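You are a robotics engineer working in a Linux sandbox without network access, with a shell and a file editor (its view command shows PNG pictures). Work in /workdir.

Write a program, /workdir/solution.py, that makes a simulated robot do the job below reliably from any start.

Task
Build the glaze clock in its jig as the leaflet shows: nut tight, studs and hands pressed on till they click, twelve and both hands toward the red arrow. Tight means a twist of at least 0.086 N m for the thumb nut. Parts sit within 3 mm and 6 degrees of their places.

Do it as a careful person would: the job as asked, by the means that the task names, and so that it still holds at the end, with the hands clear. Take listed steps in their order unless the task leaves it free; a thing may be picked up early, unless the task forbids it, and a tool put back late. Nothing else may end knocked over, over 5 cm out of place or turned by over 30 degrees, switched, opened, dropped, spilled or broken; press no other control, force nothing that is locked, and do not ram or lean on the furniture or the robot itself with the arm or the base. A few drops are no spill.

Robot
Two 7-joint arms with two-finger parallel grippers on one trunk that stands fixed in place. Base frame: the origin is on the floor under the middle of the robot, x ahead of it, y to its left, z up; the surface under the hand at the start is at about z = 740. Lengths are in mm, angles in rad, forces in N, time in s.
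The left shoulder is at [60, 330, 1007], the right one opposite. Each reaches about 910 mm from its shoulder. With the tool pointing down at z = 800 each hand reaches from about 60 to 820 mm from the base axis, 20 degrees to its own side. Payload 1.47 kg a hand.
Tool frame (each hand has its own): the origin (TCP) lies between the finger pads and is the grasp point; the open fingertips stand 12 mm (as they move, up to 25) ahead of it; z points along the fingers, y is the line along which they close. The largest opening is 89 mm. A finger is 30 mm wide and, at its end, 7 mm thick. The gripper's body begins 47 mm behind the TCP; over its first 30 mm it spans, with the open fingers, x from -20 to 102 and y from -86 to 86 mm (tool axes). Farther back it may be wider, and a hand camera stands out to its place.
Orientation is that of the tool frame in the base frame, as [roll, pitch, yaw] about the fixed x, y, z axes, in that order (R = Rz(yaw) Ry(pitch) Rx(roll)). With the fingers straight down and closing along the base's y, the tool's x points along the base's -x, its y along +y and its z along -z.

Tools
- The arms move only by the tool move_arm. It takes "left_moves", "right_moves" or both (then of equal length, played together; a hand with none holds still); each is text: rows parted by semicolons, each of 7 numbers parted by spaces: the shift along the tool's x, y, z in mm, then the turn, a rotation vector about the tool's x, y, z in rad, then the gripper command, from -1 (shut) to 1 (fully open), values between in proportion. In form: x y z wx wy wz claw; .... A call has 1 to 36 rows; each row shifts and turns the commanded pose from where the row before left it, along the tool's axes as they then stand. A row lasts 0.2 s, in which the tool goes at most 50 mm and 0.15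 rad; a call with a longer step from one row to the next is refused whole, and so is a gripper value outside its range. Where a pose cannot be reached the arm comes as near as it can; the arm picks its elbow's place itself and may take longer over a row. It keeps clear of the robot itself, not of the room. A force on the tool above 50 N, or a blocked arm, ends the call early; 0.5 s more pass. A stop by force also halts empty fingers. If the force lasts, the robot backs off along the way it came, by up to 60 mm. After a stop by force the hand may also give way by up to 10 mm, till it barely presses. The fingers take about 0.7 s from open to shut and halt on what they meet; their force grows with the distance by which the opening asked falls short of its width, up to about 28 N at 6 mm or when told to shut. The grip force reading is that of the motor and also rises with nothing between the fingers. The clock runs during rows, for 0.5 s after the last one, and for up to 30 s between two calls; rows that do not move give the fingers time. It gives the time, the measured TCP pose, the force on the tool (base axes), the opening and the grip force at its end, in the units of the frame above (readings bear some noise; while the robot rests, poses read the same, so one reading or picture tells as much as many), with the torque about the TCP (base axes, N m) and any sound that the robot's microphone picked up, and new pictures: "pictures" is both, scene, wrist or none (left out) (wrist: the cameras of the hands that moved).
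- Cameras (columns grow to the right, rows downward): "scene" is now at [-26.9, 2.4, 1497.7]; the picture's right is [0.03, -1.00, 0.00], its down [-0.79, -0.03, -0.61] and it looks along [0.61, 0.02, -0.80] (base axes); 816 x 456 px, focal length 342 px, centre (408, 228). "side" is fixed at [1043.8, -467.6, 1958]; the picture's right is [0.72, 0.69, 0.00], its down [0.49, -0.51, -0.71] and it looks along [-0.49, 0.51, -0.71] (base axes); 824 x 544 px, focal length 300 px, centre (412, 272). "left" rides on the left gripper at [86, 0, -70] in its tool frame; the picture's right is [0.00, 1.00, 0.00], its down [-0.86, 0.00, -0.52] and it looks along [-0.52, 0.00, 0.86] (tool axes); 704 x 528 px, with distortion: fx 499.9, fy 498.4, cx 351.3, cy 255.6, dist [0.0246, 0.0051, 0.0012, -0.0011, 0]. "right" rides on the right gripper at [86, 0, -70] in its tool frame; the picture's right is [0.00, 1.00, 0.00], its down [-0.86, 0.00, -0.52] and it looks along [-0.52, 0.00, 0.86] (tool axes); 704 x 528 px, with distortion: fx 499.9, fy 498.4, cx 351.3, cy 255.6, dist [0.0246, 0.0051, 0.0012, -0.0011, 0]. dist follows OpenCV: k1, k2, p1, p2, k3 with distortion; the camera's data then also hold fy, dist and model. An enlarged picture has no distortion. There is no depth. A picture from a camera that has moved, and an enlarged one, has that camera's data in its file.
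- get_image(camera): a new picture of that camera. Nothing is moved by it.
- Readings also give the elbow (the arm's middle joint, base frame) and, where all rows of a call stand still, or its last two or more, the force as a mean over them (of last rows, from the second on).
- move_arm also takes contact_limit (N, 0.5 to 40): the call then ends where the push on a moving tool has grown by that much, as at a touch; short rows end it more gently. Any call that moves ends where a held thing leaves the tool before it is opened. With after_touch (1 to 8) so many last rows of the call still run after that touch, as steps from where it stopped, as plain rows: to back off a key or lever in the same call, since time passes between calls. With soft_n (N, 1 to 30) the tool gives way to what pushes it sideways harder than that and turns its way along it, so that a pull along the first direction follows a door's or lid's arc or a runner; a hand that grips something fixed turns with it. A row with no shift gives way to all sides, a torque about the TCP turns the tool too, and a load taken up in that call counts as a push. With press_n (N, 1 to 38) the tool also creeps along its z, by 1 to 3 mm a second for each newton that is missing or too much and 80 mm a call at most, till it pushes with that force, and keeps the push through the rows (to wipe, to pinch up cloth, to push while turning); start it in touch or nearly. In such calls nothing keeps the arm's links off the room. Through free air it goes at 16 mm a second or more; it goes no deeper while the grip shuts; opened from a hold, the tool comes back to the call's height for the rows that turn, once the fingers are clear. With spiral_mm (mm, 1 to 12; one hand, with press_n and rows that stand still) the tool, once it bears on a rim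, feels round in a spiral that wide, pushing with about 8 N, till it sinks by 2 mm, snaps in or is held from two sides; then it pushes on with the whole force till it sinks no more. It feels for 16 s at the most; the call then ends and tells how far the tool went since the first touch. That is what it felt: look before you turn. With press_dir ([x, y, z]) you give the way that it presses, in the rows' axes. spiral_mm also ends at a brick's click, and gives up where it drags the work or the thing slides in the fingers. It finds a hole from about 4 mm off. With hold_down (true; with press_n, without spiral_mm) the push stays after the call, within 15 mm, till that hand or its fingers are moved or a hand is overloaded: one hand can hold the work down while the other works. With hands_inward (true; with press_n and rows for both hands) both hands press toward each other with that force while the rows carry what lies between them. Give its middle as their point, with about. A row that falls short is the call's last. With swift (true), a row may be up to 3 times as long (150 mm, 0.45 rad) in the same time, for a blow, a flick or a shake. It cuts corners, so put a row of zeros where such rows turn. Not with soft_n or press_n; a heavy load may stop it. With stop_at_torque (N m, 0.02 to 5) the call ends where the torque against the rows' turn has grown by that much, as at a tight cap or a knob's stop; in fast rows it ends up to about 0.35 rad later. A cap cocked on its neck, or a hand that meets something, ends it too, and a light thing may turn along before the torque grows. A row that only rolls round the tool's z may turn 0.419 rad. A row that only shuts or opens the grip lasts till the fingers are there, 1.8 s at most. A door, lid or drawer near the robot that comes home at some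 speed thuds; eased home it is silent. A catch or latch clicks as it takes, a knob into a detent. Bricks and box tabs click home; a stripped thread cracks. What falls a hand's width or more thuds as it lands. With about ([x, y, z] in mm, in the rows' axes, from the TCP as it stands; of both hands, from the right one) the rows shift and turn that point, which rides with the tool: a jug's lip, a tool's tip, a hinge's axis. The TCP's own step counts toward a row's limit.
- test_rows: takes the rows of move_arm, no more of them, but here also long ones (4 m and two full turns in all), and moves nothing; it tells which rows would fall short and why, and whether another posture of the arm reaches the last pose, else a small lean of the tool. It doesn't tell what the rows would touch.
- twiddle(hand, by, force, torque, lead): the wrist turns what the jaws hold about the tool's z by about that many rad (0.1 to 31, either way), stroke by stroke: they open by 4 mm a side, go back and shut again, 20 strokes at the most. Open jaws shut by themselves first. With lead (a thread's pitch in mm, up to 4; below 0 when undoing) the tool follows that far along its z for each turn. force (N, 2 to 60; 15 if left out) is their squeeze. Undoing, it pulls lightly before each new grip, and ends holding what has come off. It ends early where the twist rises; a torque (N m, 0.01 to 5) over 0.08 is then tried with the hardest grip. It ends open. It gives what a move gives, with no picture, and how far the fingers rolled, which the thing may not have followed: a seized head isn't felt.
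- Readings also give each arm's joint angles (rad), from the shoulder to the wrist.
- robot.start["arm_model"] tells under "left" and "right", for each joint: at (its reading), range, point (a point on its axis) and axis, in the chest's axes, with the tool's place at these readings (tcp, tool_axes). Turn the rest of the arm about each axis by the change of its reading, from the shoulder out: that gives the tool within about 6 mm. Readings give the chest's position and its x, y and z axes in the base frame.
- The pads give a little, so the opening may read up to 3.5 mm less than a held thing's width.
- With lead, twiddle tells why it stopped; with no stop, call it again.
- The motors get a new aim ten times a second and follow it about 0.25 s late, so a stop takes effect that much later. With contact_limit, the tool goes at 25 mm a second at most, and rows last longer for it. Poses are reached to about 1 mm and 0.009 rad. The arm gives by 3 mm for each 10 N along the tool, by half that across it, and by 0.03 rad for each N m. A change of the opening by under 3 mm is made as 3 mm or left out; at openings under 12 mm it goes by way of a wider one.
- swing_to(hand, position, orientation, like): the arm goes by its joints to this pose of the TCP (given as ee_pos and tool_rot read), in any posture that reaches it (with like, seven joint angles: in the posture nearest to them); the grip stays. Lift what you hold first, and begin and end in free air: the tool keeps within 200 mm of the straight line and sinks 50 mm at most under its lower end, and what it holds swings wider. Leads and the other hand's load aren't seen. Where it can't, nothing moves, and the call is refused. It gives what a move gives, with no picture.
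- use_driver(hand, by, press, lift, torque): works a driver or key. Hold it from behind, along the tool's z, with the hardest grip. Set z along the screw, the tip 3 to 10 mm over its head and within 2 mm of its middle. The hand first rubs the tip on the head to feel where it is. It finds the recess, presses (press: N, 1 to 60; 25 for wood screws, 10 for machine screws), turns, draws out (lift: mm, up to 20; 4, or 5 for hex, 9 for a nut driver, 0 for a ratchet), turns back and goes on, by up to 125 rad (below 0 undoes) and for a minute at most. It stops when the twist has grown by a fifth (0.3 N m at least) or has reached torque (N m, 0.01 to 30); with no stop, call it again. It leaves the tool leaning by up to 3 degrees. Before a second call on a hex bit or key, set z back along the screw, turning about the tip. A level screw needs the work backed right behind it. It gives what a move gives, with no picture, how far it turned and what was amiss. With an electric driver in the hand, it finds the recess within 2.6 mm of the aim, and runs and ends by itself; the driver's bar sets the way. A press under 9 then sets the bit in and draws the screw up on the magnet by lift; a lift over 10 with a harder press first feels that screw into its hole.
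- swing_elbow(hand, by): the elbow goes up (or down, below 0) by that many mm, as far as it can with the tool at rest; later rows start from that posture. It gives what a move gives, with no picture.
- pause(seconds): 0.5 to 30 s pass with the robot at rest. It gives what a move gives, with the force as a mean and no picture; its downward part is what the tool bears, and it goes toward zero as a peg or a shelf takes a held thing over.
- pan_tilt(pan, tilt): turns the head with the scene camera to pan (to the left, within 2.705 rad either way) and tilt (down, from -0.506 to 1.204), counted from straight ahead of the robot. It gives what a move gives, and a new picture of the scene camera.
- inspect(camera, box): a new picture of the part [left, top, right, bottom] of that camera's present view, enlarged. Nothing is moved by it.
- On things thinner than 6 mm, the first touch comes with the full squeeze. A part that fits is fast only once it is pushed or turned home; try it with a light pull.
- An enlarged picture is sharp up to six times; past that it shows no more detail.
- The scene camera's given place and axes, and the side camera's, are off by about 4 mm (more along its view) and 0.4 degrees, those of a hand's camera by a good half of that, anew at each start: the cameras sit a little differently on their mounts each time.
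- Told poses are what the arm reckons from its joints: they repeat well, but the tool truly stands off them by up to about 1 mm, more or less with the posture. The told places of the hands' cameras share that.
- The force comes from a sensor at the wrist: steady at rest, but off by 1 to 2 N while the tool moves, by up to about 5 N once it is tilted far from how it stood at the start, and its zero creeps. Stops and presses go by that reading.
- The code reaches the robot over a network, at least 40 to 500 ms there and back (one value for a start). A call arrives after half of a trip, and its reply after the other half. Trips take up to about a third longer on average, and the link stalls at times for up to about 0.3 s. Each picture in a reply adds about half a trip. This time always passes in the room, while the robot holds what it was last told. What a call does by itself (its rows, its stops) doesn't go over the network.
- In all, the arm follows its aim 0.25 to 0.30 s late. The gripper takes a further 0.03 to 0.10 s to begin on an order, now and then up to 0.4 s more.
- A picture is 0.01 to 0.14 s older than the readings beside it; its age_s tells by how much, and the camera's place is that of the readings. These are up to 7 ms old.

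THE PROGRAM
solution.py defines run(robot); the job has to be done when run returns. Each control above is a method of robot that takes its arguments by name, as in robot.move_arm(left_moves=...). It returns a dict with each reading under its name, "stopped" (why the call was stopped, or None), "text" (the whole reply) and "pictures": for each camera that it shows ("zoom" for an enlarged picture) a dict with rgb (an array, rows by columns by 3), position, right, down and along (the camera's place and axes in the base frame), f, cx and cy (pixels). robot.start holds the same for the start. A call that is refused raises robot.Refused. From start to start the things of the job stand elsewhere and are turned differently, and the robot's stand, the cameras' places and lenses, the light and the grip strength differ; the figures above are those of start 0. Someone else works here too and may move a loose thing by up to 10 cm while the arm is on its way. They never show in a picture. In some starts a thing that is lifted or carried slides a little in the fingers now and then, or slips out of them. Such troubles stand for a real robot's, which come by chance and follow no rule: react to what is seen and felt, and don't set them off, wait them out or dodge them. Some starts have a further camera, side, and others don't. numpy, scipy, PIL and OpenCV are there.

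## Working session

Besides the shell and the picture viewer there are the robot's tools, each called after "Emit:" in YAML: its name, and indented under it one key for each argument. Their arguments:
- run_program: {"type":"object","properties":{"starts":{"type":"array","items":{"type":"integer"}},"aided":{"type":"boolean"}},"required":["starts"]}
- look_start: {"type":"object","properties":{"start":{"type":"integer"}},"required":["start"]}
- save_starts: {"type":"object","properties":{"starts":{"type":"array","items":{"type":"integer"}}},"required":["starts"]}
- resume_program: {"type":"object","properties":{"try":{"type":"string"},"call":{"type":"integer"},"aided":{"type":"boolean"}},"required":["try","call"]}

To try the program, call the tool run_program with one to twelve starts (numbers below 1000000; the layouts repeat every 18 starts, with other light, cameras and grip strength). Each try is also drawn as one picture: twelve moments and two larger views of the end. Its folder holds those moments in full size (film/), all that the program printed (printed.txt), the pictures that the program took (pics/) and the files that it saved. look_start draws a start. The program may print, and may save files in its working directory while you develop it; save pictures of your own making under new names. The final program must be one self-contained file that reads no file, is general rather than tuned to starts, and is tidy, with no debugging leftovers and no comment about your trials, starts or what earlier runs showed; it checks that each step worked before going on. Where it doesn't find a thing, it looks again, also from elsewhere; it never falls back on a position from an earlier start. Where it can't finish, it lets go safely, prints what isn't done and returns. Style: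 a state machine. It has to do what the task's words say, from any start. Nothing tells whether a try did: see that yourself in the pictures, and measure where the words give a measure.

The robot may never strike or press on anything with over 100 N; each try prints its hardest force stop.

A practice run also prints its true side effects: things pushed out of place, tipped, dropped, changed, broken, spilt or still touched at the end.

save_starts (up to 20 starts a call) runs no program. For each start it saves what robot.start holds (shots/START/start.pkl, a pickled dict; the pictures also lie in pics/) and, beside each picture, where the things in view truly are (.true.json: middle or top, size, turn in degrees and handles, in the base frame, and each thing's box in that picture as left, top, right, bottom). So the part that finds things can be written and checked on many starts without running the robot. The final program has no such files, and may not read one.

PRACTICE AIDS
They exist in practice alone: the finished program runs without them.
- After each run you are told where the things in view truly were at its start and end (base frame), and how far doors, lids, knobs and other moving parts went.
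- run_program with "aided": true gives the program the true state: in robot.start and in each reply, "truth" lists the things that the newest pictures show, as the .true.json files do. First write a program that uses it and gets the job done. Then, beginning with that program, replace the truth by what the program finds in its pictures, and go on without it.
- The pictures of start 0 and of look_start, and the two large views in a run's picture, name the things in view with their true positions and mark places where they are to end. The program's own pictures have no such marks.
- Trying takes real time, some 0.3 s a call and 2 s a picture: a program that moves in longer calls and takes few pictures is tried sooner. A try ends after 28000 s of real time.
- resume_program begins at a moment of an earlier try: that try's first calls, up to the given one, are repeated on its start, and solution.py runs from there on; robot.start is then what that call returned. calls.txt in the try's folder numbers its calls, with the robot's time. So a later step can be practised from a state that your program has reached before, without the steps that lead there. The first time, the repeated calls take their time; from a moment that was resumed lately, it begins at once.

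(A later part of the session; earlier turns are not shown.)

View /workdir/view/scenes0.png

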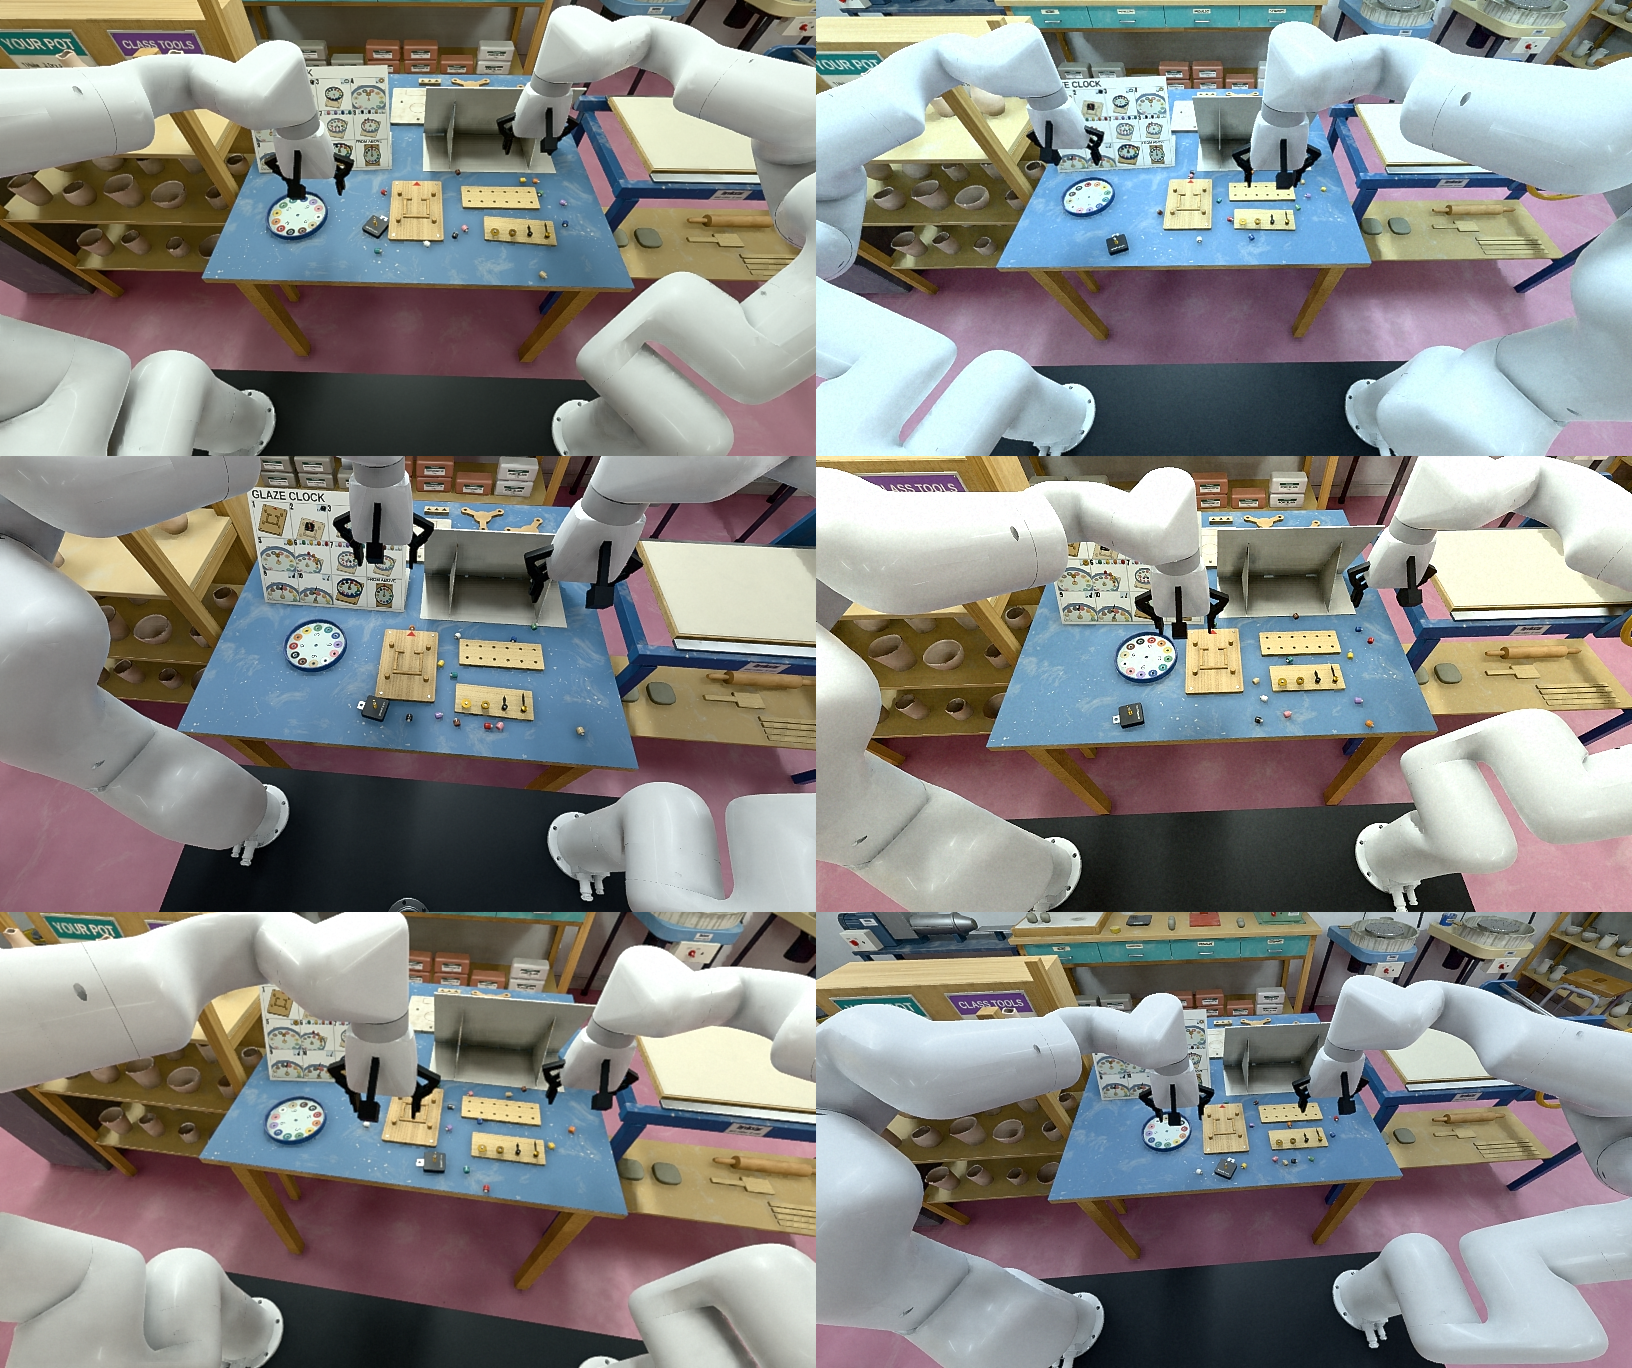

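View /workdir/view/scenes1.png

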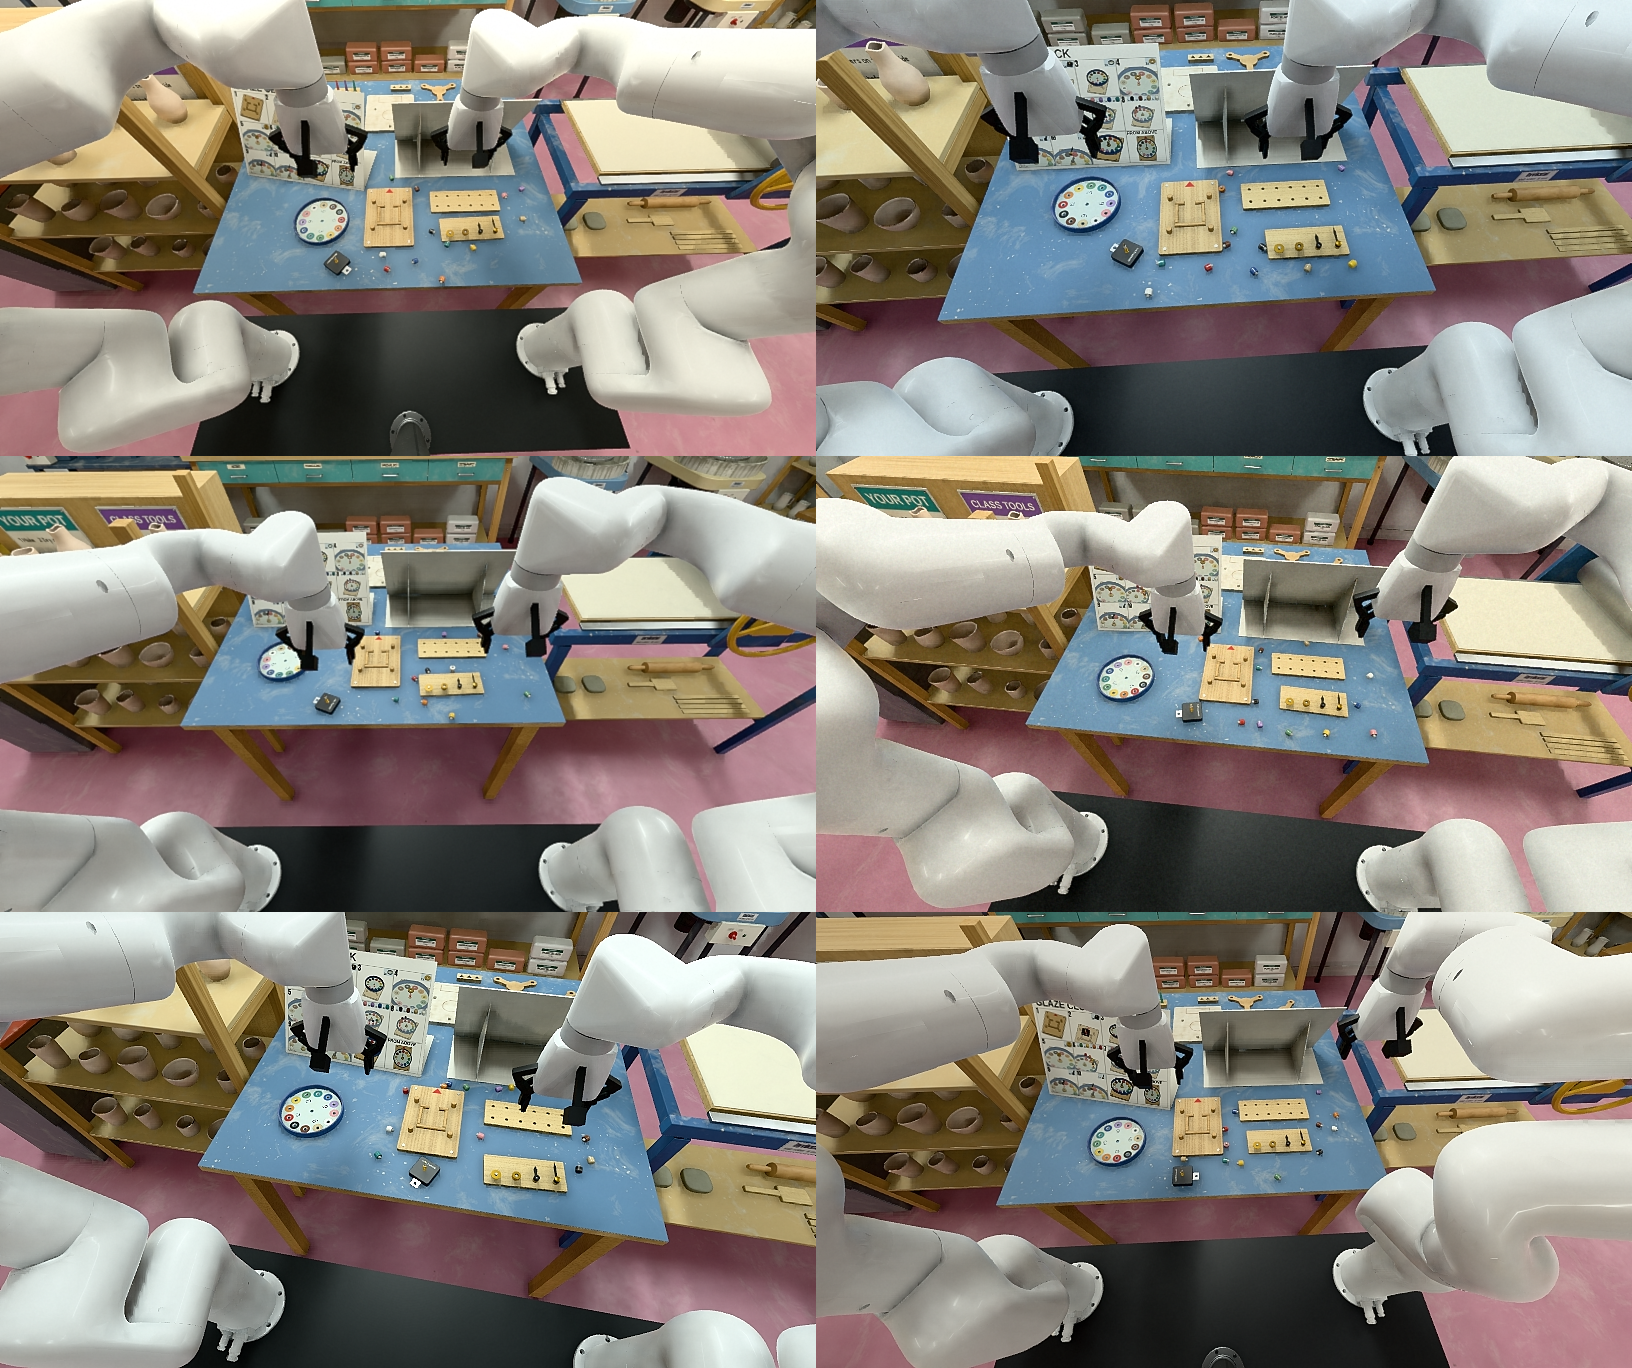

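View /workdir/view/scenes2.png

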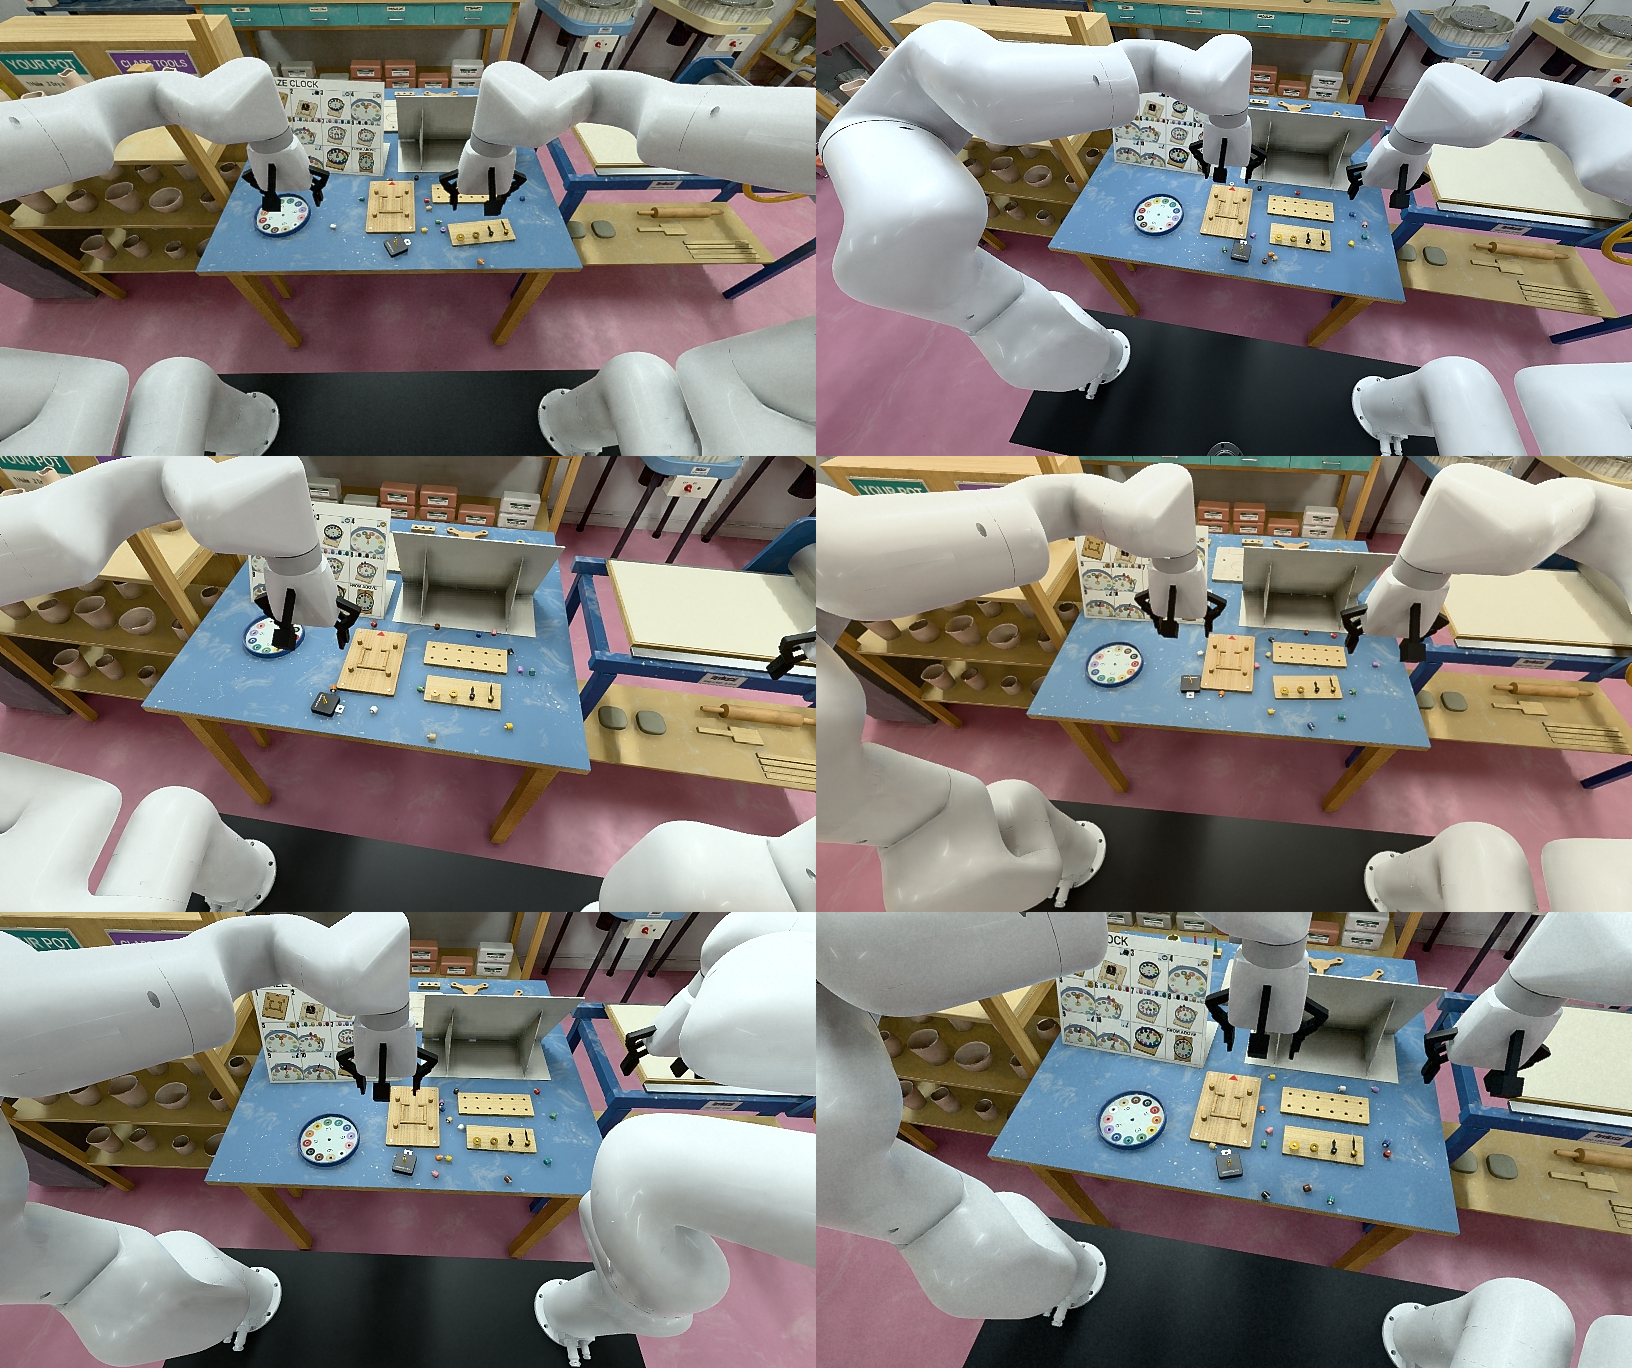

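```bash
cd /workdir; mkdir -p dev; cat > dev/base.py <<'E'
import math, pickle, time
import numpy as np, cv2
from scipy.spatial.transform import Rotation as Rot

def rpy(r): return Rot.from_euler('xyz', r).as_matrix()
def Rz(a): return Rot.from_euler('z', a).as_matrix()
def Ry(a): return Rot.from_euler('y', a).as_matrix()
def Rx(a): return Rot.from_euler('x', a).as_matrix()
DOWN = np.diag([-1., 1., -1.])
def down(yaw=0., pitch=0.):
    return Rz(yaw) @ DOWN @ Ry(pitch)

class Bot:
    def __init__(s, robot):
        s.r = robot; s.last = robot.start
        s.p = {h: np.array(robot.start[h + '_ee_pos'], float) for h in ('left', 'right')}
        s.R = {h: rpy(robot.start[h + '_tool_rot']) for h in ('left', 'right')}
        s.g = {h: robot.start[h + '_width'] / 44.5 - 1 for h in ('left', 'right')}
    def sync(s, h):
        s.p[h] = np.array(s.last[h + '_ee_pos'], float); s.R[h] = rpy(s.last[h + '_tool_rot'])
    def rows(s, h, p, R, g, step=45., turn=0.14):
        p0, R0 = s.p[h], s.R[h]
        w = Rot.from_matrix(R0.T @ R).as_rotvec()
        n = max(1, int(math.ceil(max(np.linalg.norm(p - p0) / step, np.linalg.norm(w) / turn))))
        out = []
        for i in range(n):
            Ri = R0 @ Rot.from_rotvec(w * i / n).as_matrix()
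            out.append(list(Ri.T @ (p - p0) / n) + list(w / n) + [g])
        return out
    def go(s, h, p=None, R=None, g=None, step=45., turn=0.14, still=0, **kw):
        p = s.p[h] if p is None else np.array(p, float)
        R = s.R[h] if R is None else R
        g = s.g[h] if g is None else g
        rows = s.rows(h, p, R, g, step, turn) + [[0] * 6 + [g]] * still
        for i in range(0, len(rows), 36):
            t = '; '.join(' '.join('%.5f' % v for v in r) for r in rows[i:i + 36])
            s.last = s.r.move_arm(**{h + '_moves': t}, **kw)
            if s.last['stopped']: break
        s.p[h], s.R[h], s.g[h] = p, R, g
        e = np.array(s.last[h + '_ee_pos']) - p
        er = np.linalg.norm(Rot.from_matrix(rpy(s.last[h + '_tool_rot']).T @ R).as_rotvec())
        print('go', h, np.round(p, 1), 'err', np.round(e, 1), round(er, 4), 'w', s.last[h + '_width'], 'F', s.last[h + '_ft_force'], 'stop', s.last['stopped'], 't', s.last['time_s'])
        if s.last['stopped']: s.sync(h)
        return s.last
E
cat > dev/ex1.py <<'E'
def run(robot):
    b = Bot(robot)
    r = b.go('left', [400, 480, 1050], down(0)); print(r['text'])
    r = b.go('right', [400, -480, 1050], down(0))
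    r = robot.get_image(camera='scene'); print(r['text']); print(r.keys())
    r = robot.inspect(camera='scene', box=[245, 55, 405, 180]); print(r['text']); print({k:v for k,v in r['pictures']['zoom'].items() if k!='rgb'}, r['pictures']['zoom']['rgb'].shape)
    r = robot.inspect(camera='scene', box=[350, 160, 580, 290])
    # leaflet with the left hand camera
    b.go('left', [620, 280, 960], down(0, -0.6), pictures='wrist')
    for bx in ([0,0,352,264],[352,0,704,264],[0,200,352,464],[352,200,704,464]):
        robot.inspect(camera='left', box=bx)
    b.go('left', [560, 280, 900], down(0, 0.0))
    b.go('left', [640, 340, 880], down(0, 0.54), pictures='wrist')
    b.go('left', [620, 107, 880], down(0, 0.54), pictures='wrist')
    b.go('left', [660, 0, 880], down(0, 0.54), pictures='wrist')
    b.go('left', [400, 480, 1050], down(0))
    b.go('right', [590, -280, 880], down(0, 0.54), pictures='wrist')
    b.go('right', [500, -280, 830], down(0, 0), pictures='wrist')
E
cat dev/base.py dev/ex1.py > solution.py
```

```text
(no output)
```

Emit:
run_program:
  starts: [0]

```text
start 0: the program ran to its end; ended at 27 s after 17 calls; force stops 0; side effects: none; picture: runs/002_start0/film.png
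truly, at the start (base frame, mm): clock movement middle [555.0, 107.0, 765.0], turned -121.0 degrees; clock face middle [586.0, 340.0, 750.0], turned 55.0 degrees; brass washer middle [530.0, -213.0, 759.0], turned -95.0 degrees; thumb nut middle [526.0, -259.0, 762.0], turned -95.0 degrees; hour stud middle [678.0, 97.0, 748.0], turned -52.0 degrees; hour stud middle [735.0, -367.0, 748.0], turned -39.0 degrees; hour stud middle [738.0, -327.0, 748.0], turned -161.0 degrees; hour stud middle [684.0, -369.0, 748.0], turned -144.0 degrees; hour stud middle [468.0, 98.0, 748.0], turned -19.0 degrees; hour stud middle [570.0, -415.0, 748.0], turned 82.0 degrees; hour stud middle [648.0, -429.0, 748.0], turned -56.0 degrees; hour stud middle [546.0, -136.0, 748.0], turned -74.0 degrees; hour stud middle [493.0, -29.0, 748.0], turned 150.0 degrees; hour stud middle [405.0, -320.0, 748.0], turned 147.0 degrees; hour stud middle [771.0, -129.0, 748.0], turned 87.0 degrees; hour stud middle [524.0, -107.0, 748.0], turned 59.0 degrees
truly, at the end (base frame, mm): clock movement middle [555.0, 107.0, 765.0], turned -121.0 degrees; clock face middle [586.0, 340.0, 750.0], turned 55.0 degrees; brass washer middle [530.0, -213.0, 759.0], turned -95.0 degrees; thumb nut middle [526.0, -259.0, 762.0], turned -95.0 degrees; hour stud middle [678.0, 97.0, 748.0], turned -52.0 degrees; hour stud middle [684.0, -369.0, 748.0], turned -144.0 degrees; hour stud middle [468.0, 98.0, 748.0], turned -19.0 degrees; hour stud middle [570.0, -415.0, 748.0], turned 82.0 degrees; hour stud middle [546.0, -136.0, 748.0], turned -74.0 degrees; hour stud middle [493.0, -29.0, 748.0], turned 150.0 degrees; hour stud middle [405.0, -320.0, 748.0], turned 147.0 degrees; hour stud middle [524.0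, -107.0, 748.0], turned 59.0 degrees; hour hand middle [536.0, -306.0, 762.0], turned -95.0 degrees; minute hand middle [541.0, -353.0, 764.0], turned -95.0 degrees; fittings board middle [545.0, -284.0, 751.0], turned -95.0 degrees; stud board middle [665.0, -245.0, 746.0], turned -90.0 degrees
go left [ 400.  480. 1050.] err [-0.4  0.7 -0.2] 0.0055 w 89.0 F [0.1, -0.4, 0.0] stop None t 2.1
time_s: 2.1
left_ee_pos: [399.6, 480.7, 1049.8]
left_tool_rot: [-3.138, 0.002, 3.138]
left_ft_force: [0.1, -0.4, 0.0]
left_wrist_torque: [0.07, 0.03, 0.01]
left_width: 89.0
left_grip_force: 0.0
left_joint angles: [0.981, -0.864, -0.948, 2.115, -0.663, 1.611, -2.932]
left_elbow: [-17.0, 522.0, 1220.8]
right_ee_pos: [603.0, -254.0, 986.2]
right_tool_rot: [3.141, 0.0, 3.141]
right_ft_force: [0.4, -0.2, -0.4]
right_wrist_torque: [0.03, 0.04, 0.01]
right_width: 89.0
right_grip_force: 0.0
right_joint angles: [-0.894, 0.744, 1.445, 1.621, -0.744, 1.449, -2.525]
right_elbow: [227.9, -455.8, 1218.0]
left joints allow a turn about the tool's z of: [0.698, -6.283]
chest position: [-0.0, -0.4, 1007.0]
chest axes: [[1.0, 0.0001, 0.0], [-0.0001, 1.0, 0.0001], [0.0, -0.0001, 1.0]]
head pan, tilt: [0.033, 0.92]
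go right [ 400. -480. 1050.] err [ 0.4  1.3 -0.2] 0.0034 w 89.0 F [0.3, 0.7, 0.1] stop None t 4.4
taken
dict_keys(['stopped', 'text', 'taken', 'pictures'])
3.65 times; it has an f, cx and cy of its own
{'position': array([ -26.9,    2.4, 1497.7]), 'right': array([ 0.0325, -0.9995,  0.    ]), 'down': array([-0.7946, -0.0258, -0.6066]), 'along': array([ 0.6063,  0.0197, -0.795 ]), 'f': 1245.6, 'cx': 710.8, 'cy': 631.1, 'age_s': 0.101} (456, 816, 3)
go left [620. 280. 960.] err [-0.5  0.4 -0.3] 0.0024 w 89.0 F [0.3, -0.1, -0.6] stop None t 8.6
go left [560. 280. 900.] err [-0.1  0.6 -0.1] 0.005 w 89.0 F [0.1, -0.1, 0.2] stop None t 12.7
go left [640. 340. 880.] err [-2.6 -1.2 -0.2] 0.0221 w 89.0 F [0.1, 0.0, 0.5] stop None t 14.5
go left [620. 107. 880.] err [ 1.8 77.  -0.3] 0.022 w 89.0 F [0.2, 0.2, 0.3] stop None t 16.8
go left [660.   0. 880.] err [-38.2 180.5  -0.3] 0.022 w 89.0 F [0.3, 0.4, 0.4] stop None t 18.8
go left [ 400.  480. 1050.] err [-43.3 180.1  -7.7] 0.0265 w 89.0 F [0.4, -0.1, 0.2] stop None t 22.4
go right [ 590. -280.  880.] err [ 0.1  1.3 -0.2] 0.0059 w 89.0 F [0.3, 0.1, 0.3] stop None t 24.9
go right [ 500. -280.  830.] err [ 0.4 -0.2  0.4] 0.0056 w 89.0 F [0.2, 0.3, 0.2] stop None t 26.7
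```

```bash
cd /workdir; ls runs/002_start0 runs/002_start0/pics; cat runs/002_start0/calls.txt | cut -c1-200
```

```text
runs/002_start0:
calls.txt
film
film.png
pics
printed.txt
solution.py

runs/002_start0/pics:
000_left.json
000_left.png
000_right.json
000_right.png
000_scene.json
000_scene.png
000_side.json
000_side.png
003_scene.json
003_scene.png
004_zoom.json
004_zoom.png
005_zoom.json
005_zoom.png
006_left.json
006_left.png
007_zoom.json
007_zoom.png
008_zoom.json
008_zoom.png
009_zoom.json
009_zoom.png
011_zoom.json
011_zoom.png
013_left.json
013_left.png
014_left.json
014_left.png
016_left.json
016_left.png
019_right.json
019_right.png
020_right.json
020_right.png
1 2.1 s move_arm
2 4.4 s move_arm
3 4.7 s get_image
4 5.1 s inspect
5 5.5 s inspect
6 8.6 s move_arm
7 9.1 s inspect
8 9.5 s inspect
9 9.9 s inspect
10 10.4 s inspect
11 12.7 s move_arm
12 14.5 s move_arm
13 16.8 s move_arm
14 18.8 s move_arm
15 22.4 s move_arm
16 24.9 s move_arm
17 26.7 s move_arm
```

View /workdir/runs/002_start0/pics/004_zoom.png

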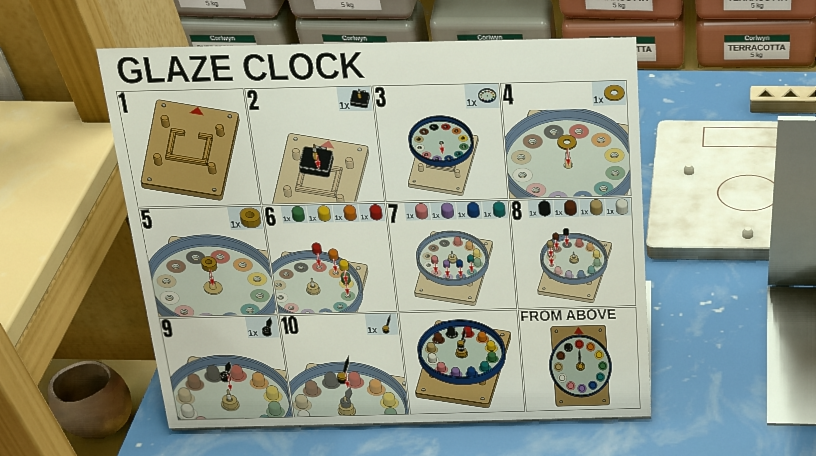

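View /workdir/runs/002_start0/pics/005_zoom.png

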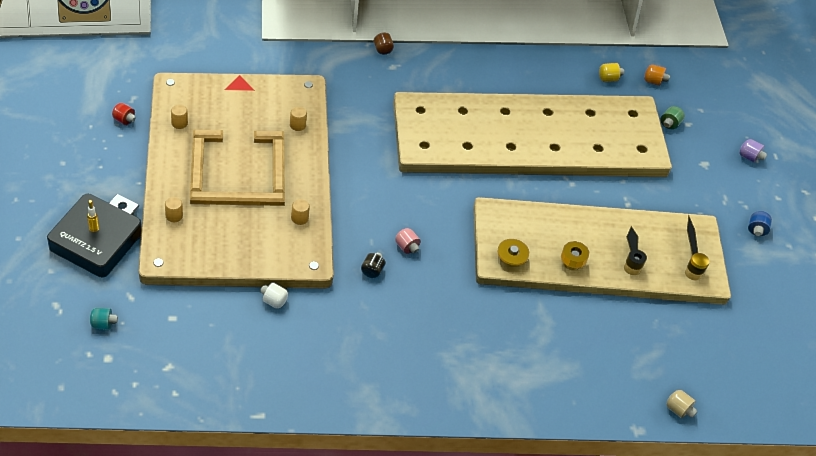

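View /workdir/runs/002_start0/pics/006_left.png

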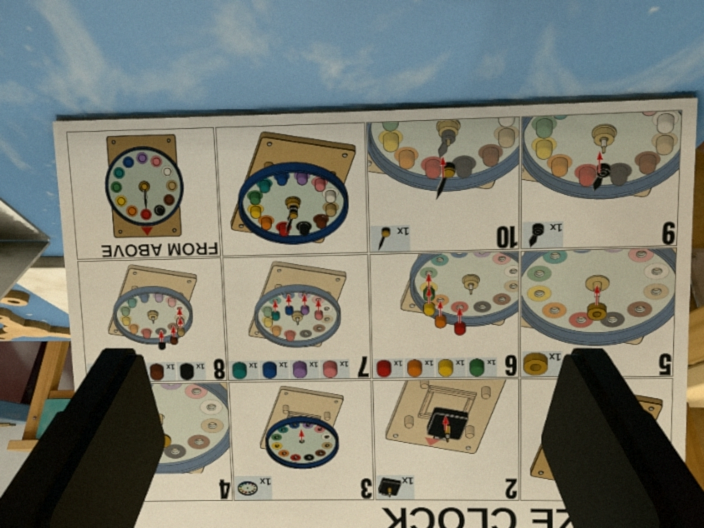

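View /workdir/runs/002_start0/pics/019_right.png

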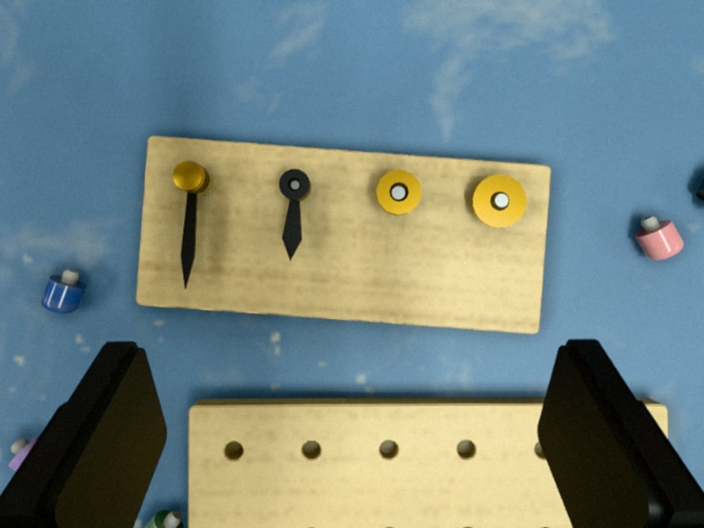

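View /workdir/runs/002_start0/pics/020_right.png

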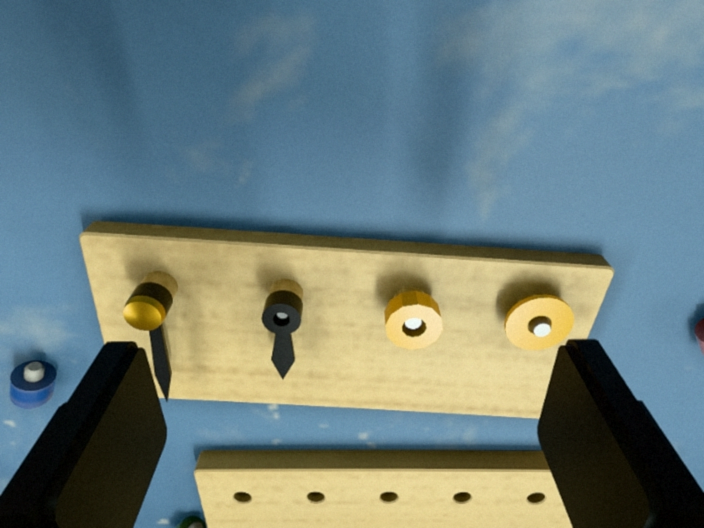

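```bash
cd /workdir; python3 - <<E
from PIL import Image
d='runs/002_start0/pics/'
W=Image.new('RGB',(704*2,528*2))
for j,n in enumerate(['007','008','009','011']):
    W.paste(Image.open(d+n+'_zoom.png'),((j%2)*704,(j//2)*528))
W.rotate(180).save('view/a.png')
W=Image.new('RGB',(704*2,528*2))
for j,n in enumerate(['013','014','016']):
    W.paste(Image.open(d+n+'_left.png'),((j%2)*704,(j//2)*528))
W.save('view/b.png')
E
```

```text
(no output)
```

View /workdir/view/a.png

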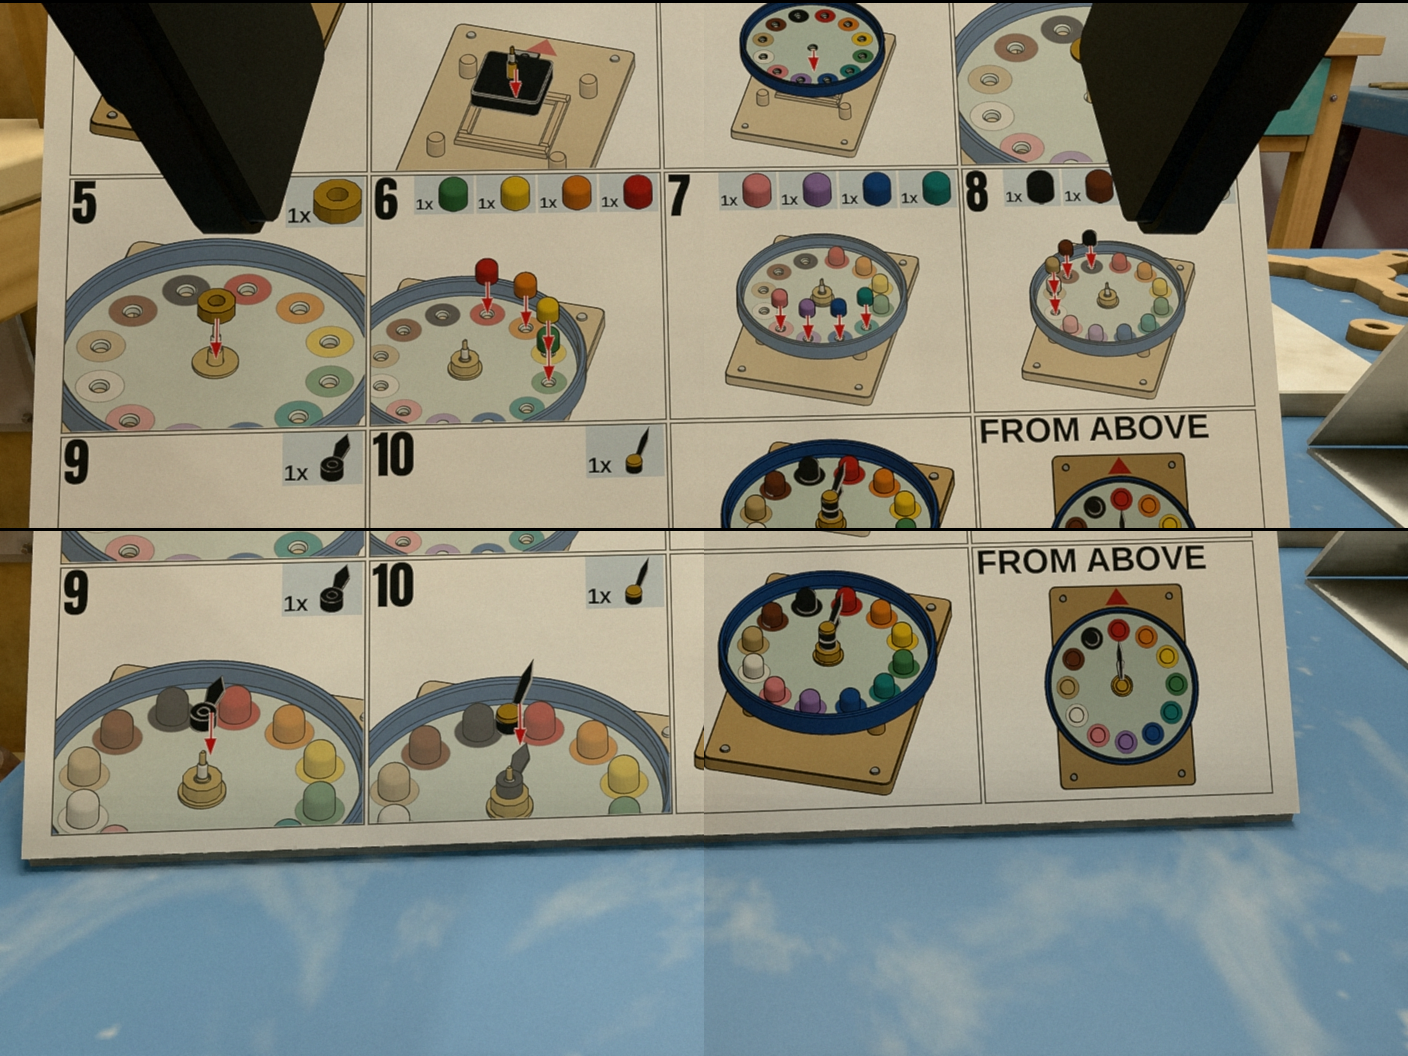

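View /workdir/view/b.png

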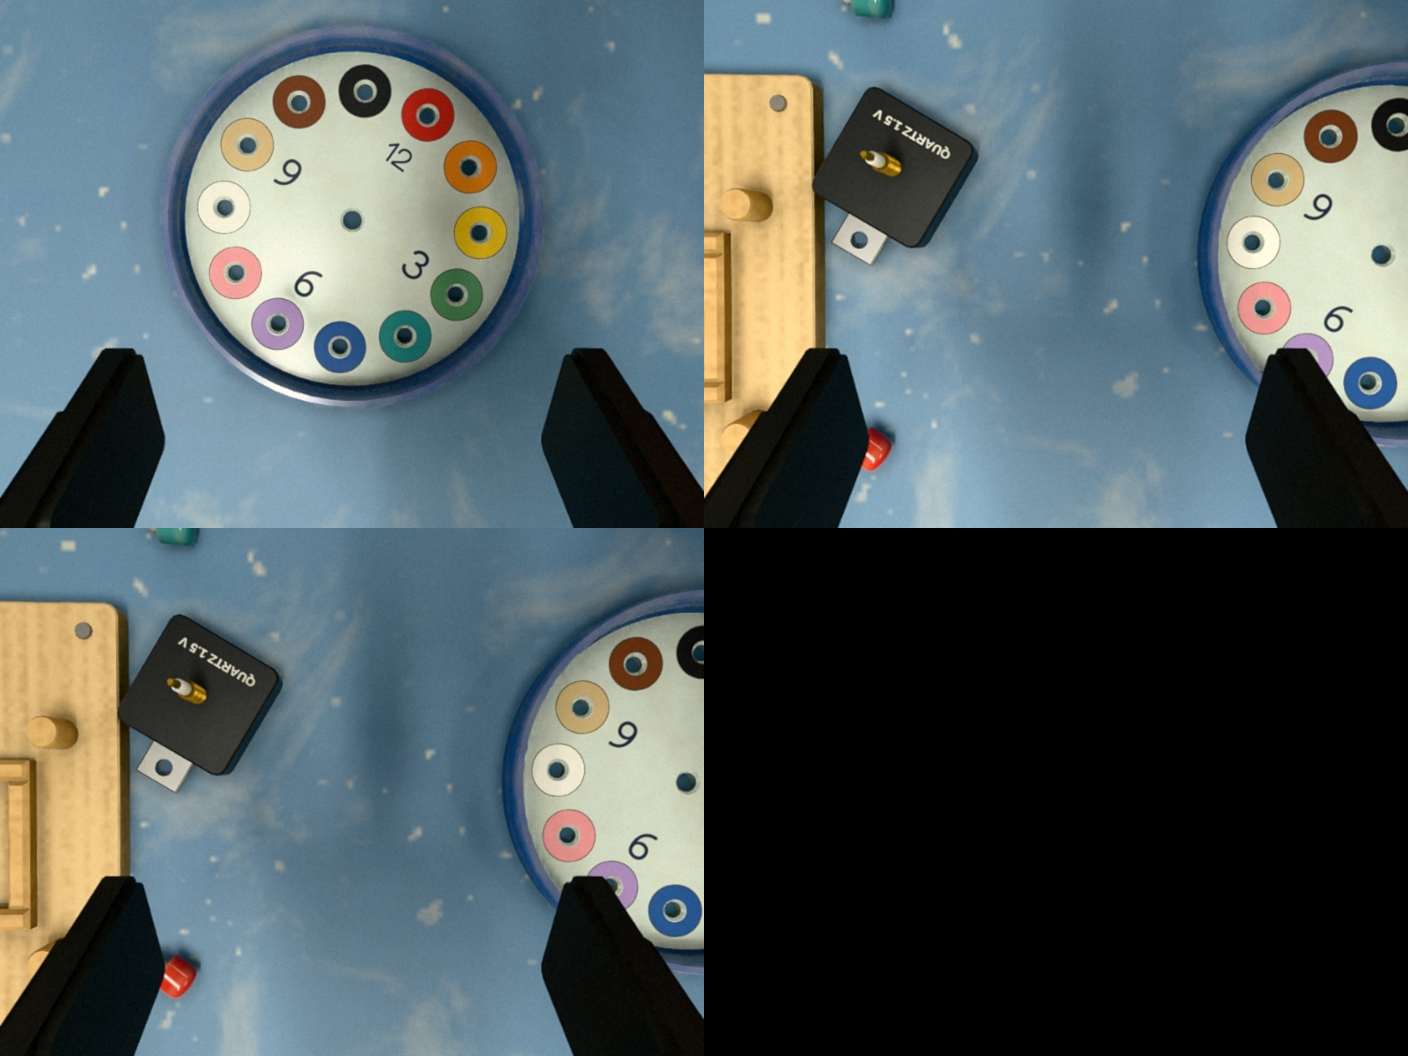

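```bash
cd /workdir
cat > dev/kin.py <<'E'
import numpy as np, pickle
from scipy.spatial.transform import Rotation as Rot
def axang(a, t):
    K = np.array([[0,-a[2],a[1]],[a[2],0,-a[0]],[-a[1],a[0],0]])
    return np.eye(3) + np.sin(t)*K + (1-np.cos(t))*K@K
class Kin:
    def __init__(s, start, h):
        m = start['arm_model'][h]
        C = np.array(start['chest axes']).T; c = np.array(start['chest position'])
        s.q0 = np.array(m['at']); s.lim = np.array(m['range'])
        s.pt = np.array(m['point'])@C.T + c; s.ax = np.array(m['axis'])@C.T
        s.ax /= np.linalg.norm(s.ax,axis=1)[:,None]
        s.tcp = C@np.array(m['tcp']) + c; s.Rt = Rot.from_matrix(C@np.array(m['tool_axes']).T).as_matrix()
    def fk(s, q):
        R = np.eye(3); t = np.zeros(3); P=[]; A=[]
        for i in range(7):
            P.append(R@s.pt[i]+t); A.append(R@s.ax[i])
            Ri = axang(s.ax[i], q[i]-s.q0[i])
            t = t + R@(s.pt[i]-Ri@s.pt[i]); R = R@Ri
        return R@s.tcp+t, R@s.Rt, np.array(P), np.array(A)
E
python3 - <<'E'
import sys; sys.path.insert(0,'/workdir/dev')
from kin import *
np.set_printoptions(precision=3,suppress=True)
s=pickle.load(open('/workdir/shots/0/start.pkl','rb'))
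for h in('left','right'):
    k=Kin(s,h)
    p,R,P,A=k.fk(np.zeros(7)); print(h,p,'\n',R,'\n',P,'\n',A)
    for i in range(1,18,3):
        t=pickle.load(open(f'/workdir/shots/{i}/start.pkl','rb'))
        p,R,P,A=k.fk(t[h+'_joint angles']); print(p-t[h+'_ee_pos'],P[3]-t[h+'_elbow'], np.array(t[h+'_joint angles']), t[h+'_ee_pos'], t[h+'_elbow'])
E
```

```text
left [ -40.87   329.84  1889.259] 
 [[-1. -0. -0.]
 [ 0. -1.  0.]
 [-0.  0.  1.]] 
 [[  60.132  329.676 1007.   ]
 [  60.132  329.676 1007.   ]
 [  60.08   329.661 1299.962]
 [ 112.593  329.6   1299.977]
 [  35.011  329.669 1642.527]
 [  35.011  329.669 1642.527]
 [ -40.906  329.746 1739.459]] 
 [[ 0.  0. -1.]
 [ 0.  1.  0.]
 [ 0. -0. -1.]
 [ 0.  1. -0.]
 [ 0. -0. -1.]
 [ 0.  1. -0.]
 [ 0. -0. -1.]]
[0.087 0.078 0.077] [ 0.111 -0.818  0.829] [ 1.923 -0.846 -1.433  1.712 -0.838  1.58  -2.592] [569.7, 344.4, 1014.7] [182.9, 513.9, 1205.8]
[-0.228 -0.457 -0.122] [ 0.221 -0.813  0.03 ] [ 1.058 -0.349 -0.372  2.053 -0.126  1.415 -2.419] [375.8, 110.6, 1076.0] [49.9, 387.1, 1299.0]
[-0.051 -0.485  0.227] [ 0.196 -0.173  0.133] [ 0.639 -0.405 -0.264  2.066 -0.103  1.468 -2.737] [406.3, 221.5, 1091.1] [12.8, 381.9, 1296.1]
[ 0.16  -0.088 -0.174] [ 0.324 -0.381 -0.105] [ 1.354 -0.384 -0.955  2.119 -0.326  1.269 -2.606] [461.9, 223.2, 1011.2] [84.1, 419.0, 1290.1]
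[ 0.16   0.037 -0.041] [ 0.455 -0.37   0.304] [ 0.501 -0.052  0.047  1.936  0.002  1.257 -2.594] [454.9, 87.8, 1023.9] [91.0, 310.0, 1302.0]
[-0.231 -0.445 -0.211] [ 0.1   -0.251 -0.556] [ 0.616 -0.157  0.087  1.957  0.014  1.339 -2.442] [389.1, 46.9, 1055.7] [62.1, 322.8, 1305.1]
right [ -40.927 -330.366 1889.364] 
 [[-1. -0.  0.]
 [ 0. -1.  0.]
 [ 0.  0.  1.]] 
 [[  59.868 -330.324 1007.   ]
 [  59.868 -330.324 1007.   ]
 [  59.898 -330.358 1299.965]
 [ 112.419 -330.336 1300.041]
 [  34.981 -330.343 1642.553]
 [  34.981 -330.343 1642.553]
 [ -40.974 -330.317 1739.564]] 
 [[ 0.  0.  1.]
 [ 0.  1.  0.]
 [ 0. -0.  1.]
 [ 0.  1.  0.]
 [ 0. -0.  1.]
 [ 0.  1. -0.]
 [ 0.  0.  1.]]
[-0.463  0.029 -0.038] [-0.77  -0.414  0.261] [ 0.639 -0.119 -0.122  1.92  -0.014  1.34  -2.62 ] [448.7, -113.6, 1054.3] [78.1, -324.9, 1303.9]
[ 0.351 -0.577  0.122] [ 0.266 -0.086 -0.306] [-1.267  0.384  1.621  1.934 -0.405  1.251 -2.649] [530.3, -243.6, 993.8] [141.7, -417.0, 1280.0]
[-0.311 -0.449 -0.146] [-0.084 -0.553  0.299] [ 1.452 -0.344 -0.871  2.046 -0.269  1.333 -2.464] [437.3, -150.7, 1038.6] [91.9, -401.0, 1294.0]
[0.223 0.101 0.473] [ 0.048 -0.185  0.428] [ 1.445 -0.401 -0.902  2.178 -0.33   1.237 -2.445] [431.7, -167.2, 999.7] [90.1, -419.0, 1289.1]
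[-0.53  -0.045 -0.462] [ 0.338  0.216 -0.166] [ 1.616 -0.726 -1.131  2.128 -0.653  1.417 -2.416] [463.8, -260.1, 1001.9] [115.0, -506.0, 1241.2]
[-0.647 -0.926 -0.322] [0.174 0.182 0.044] [-1.484 -0.463  0.939  1.997  0.372  1.442  2.496] [449.0, -457.4, 1063.6] [93.0, -224.1, 1283.0]
```

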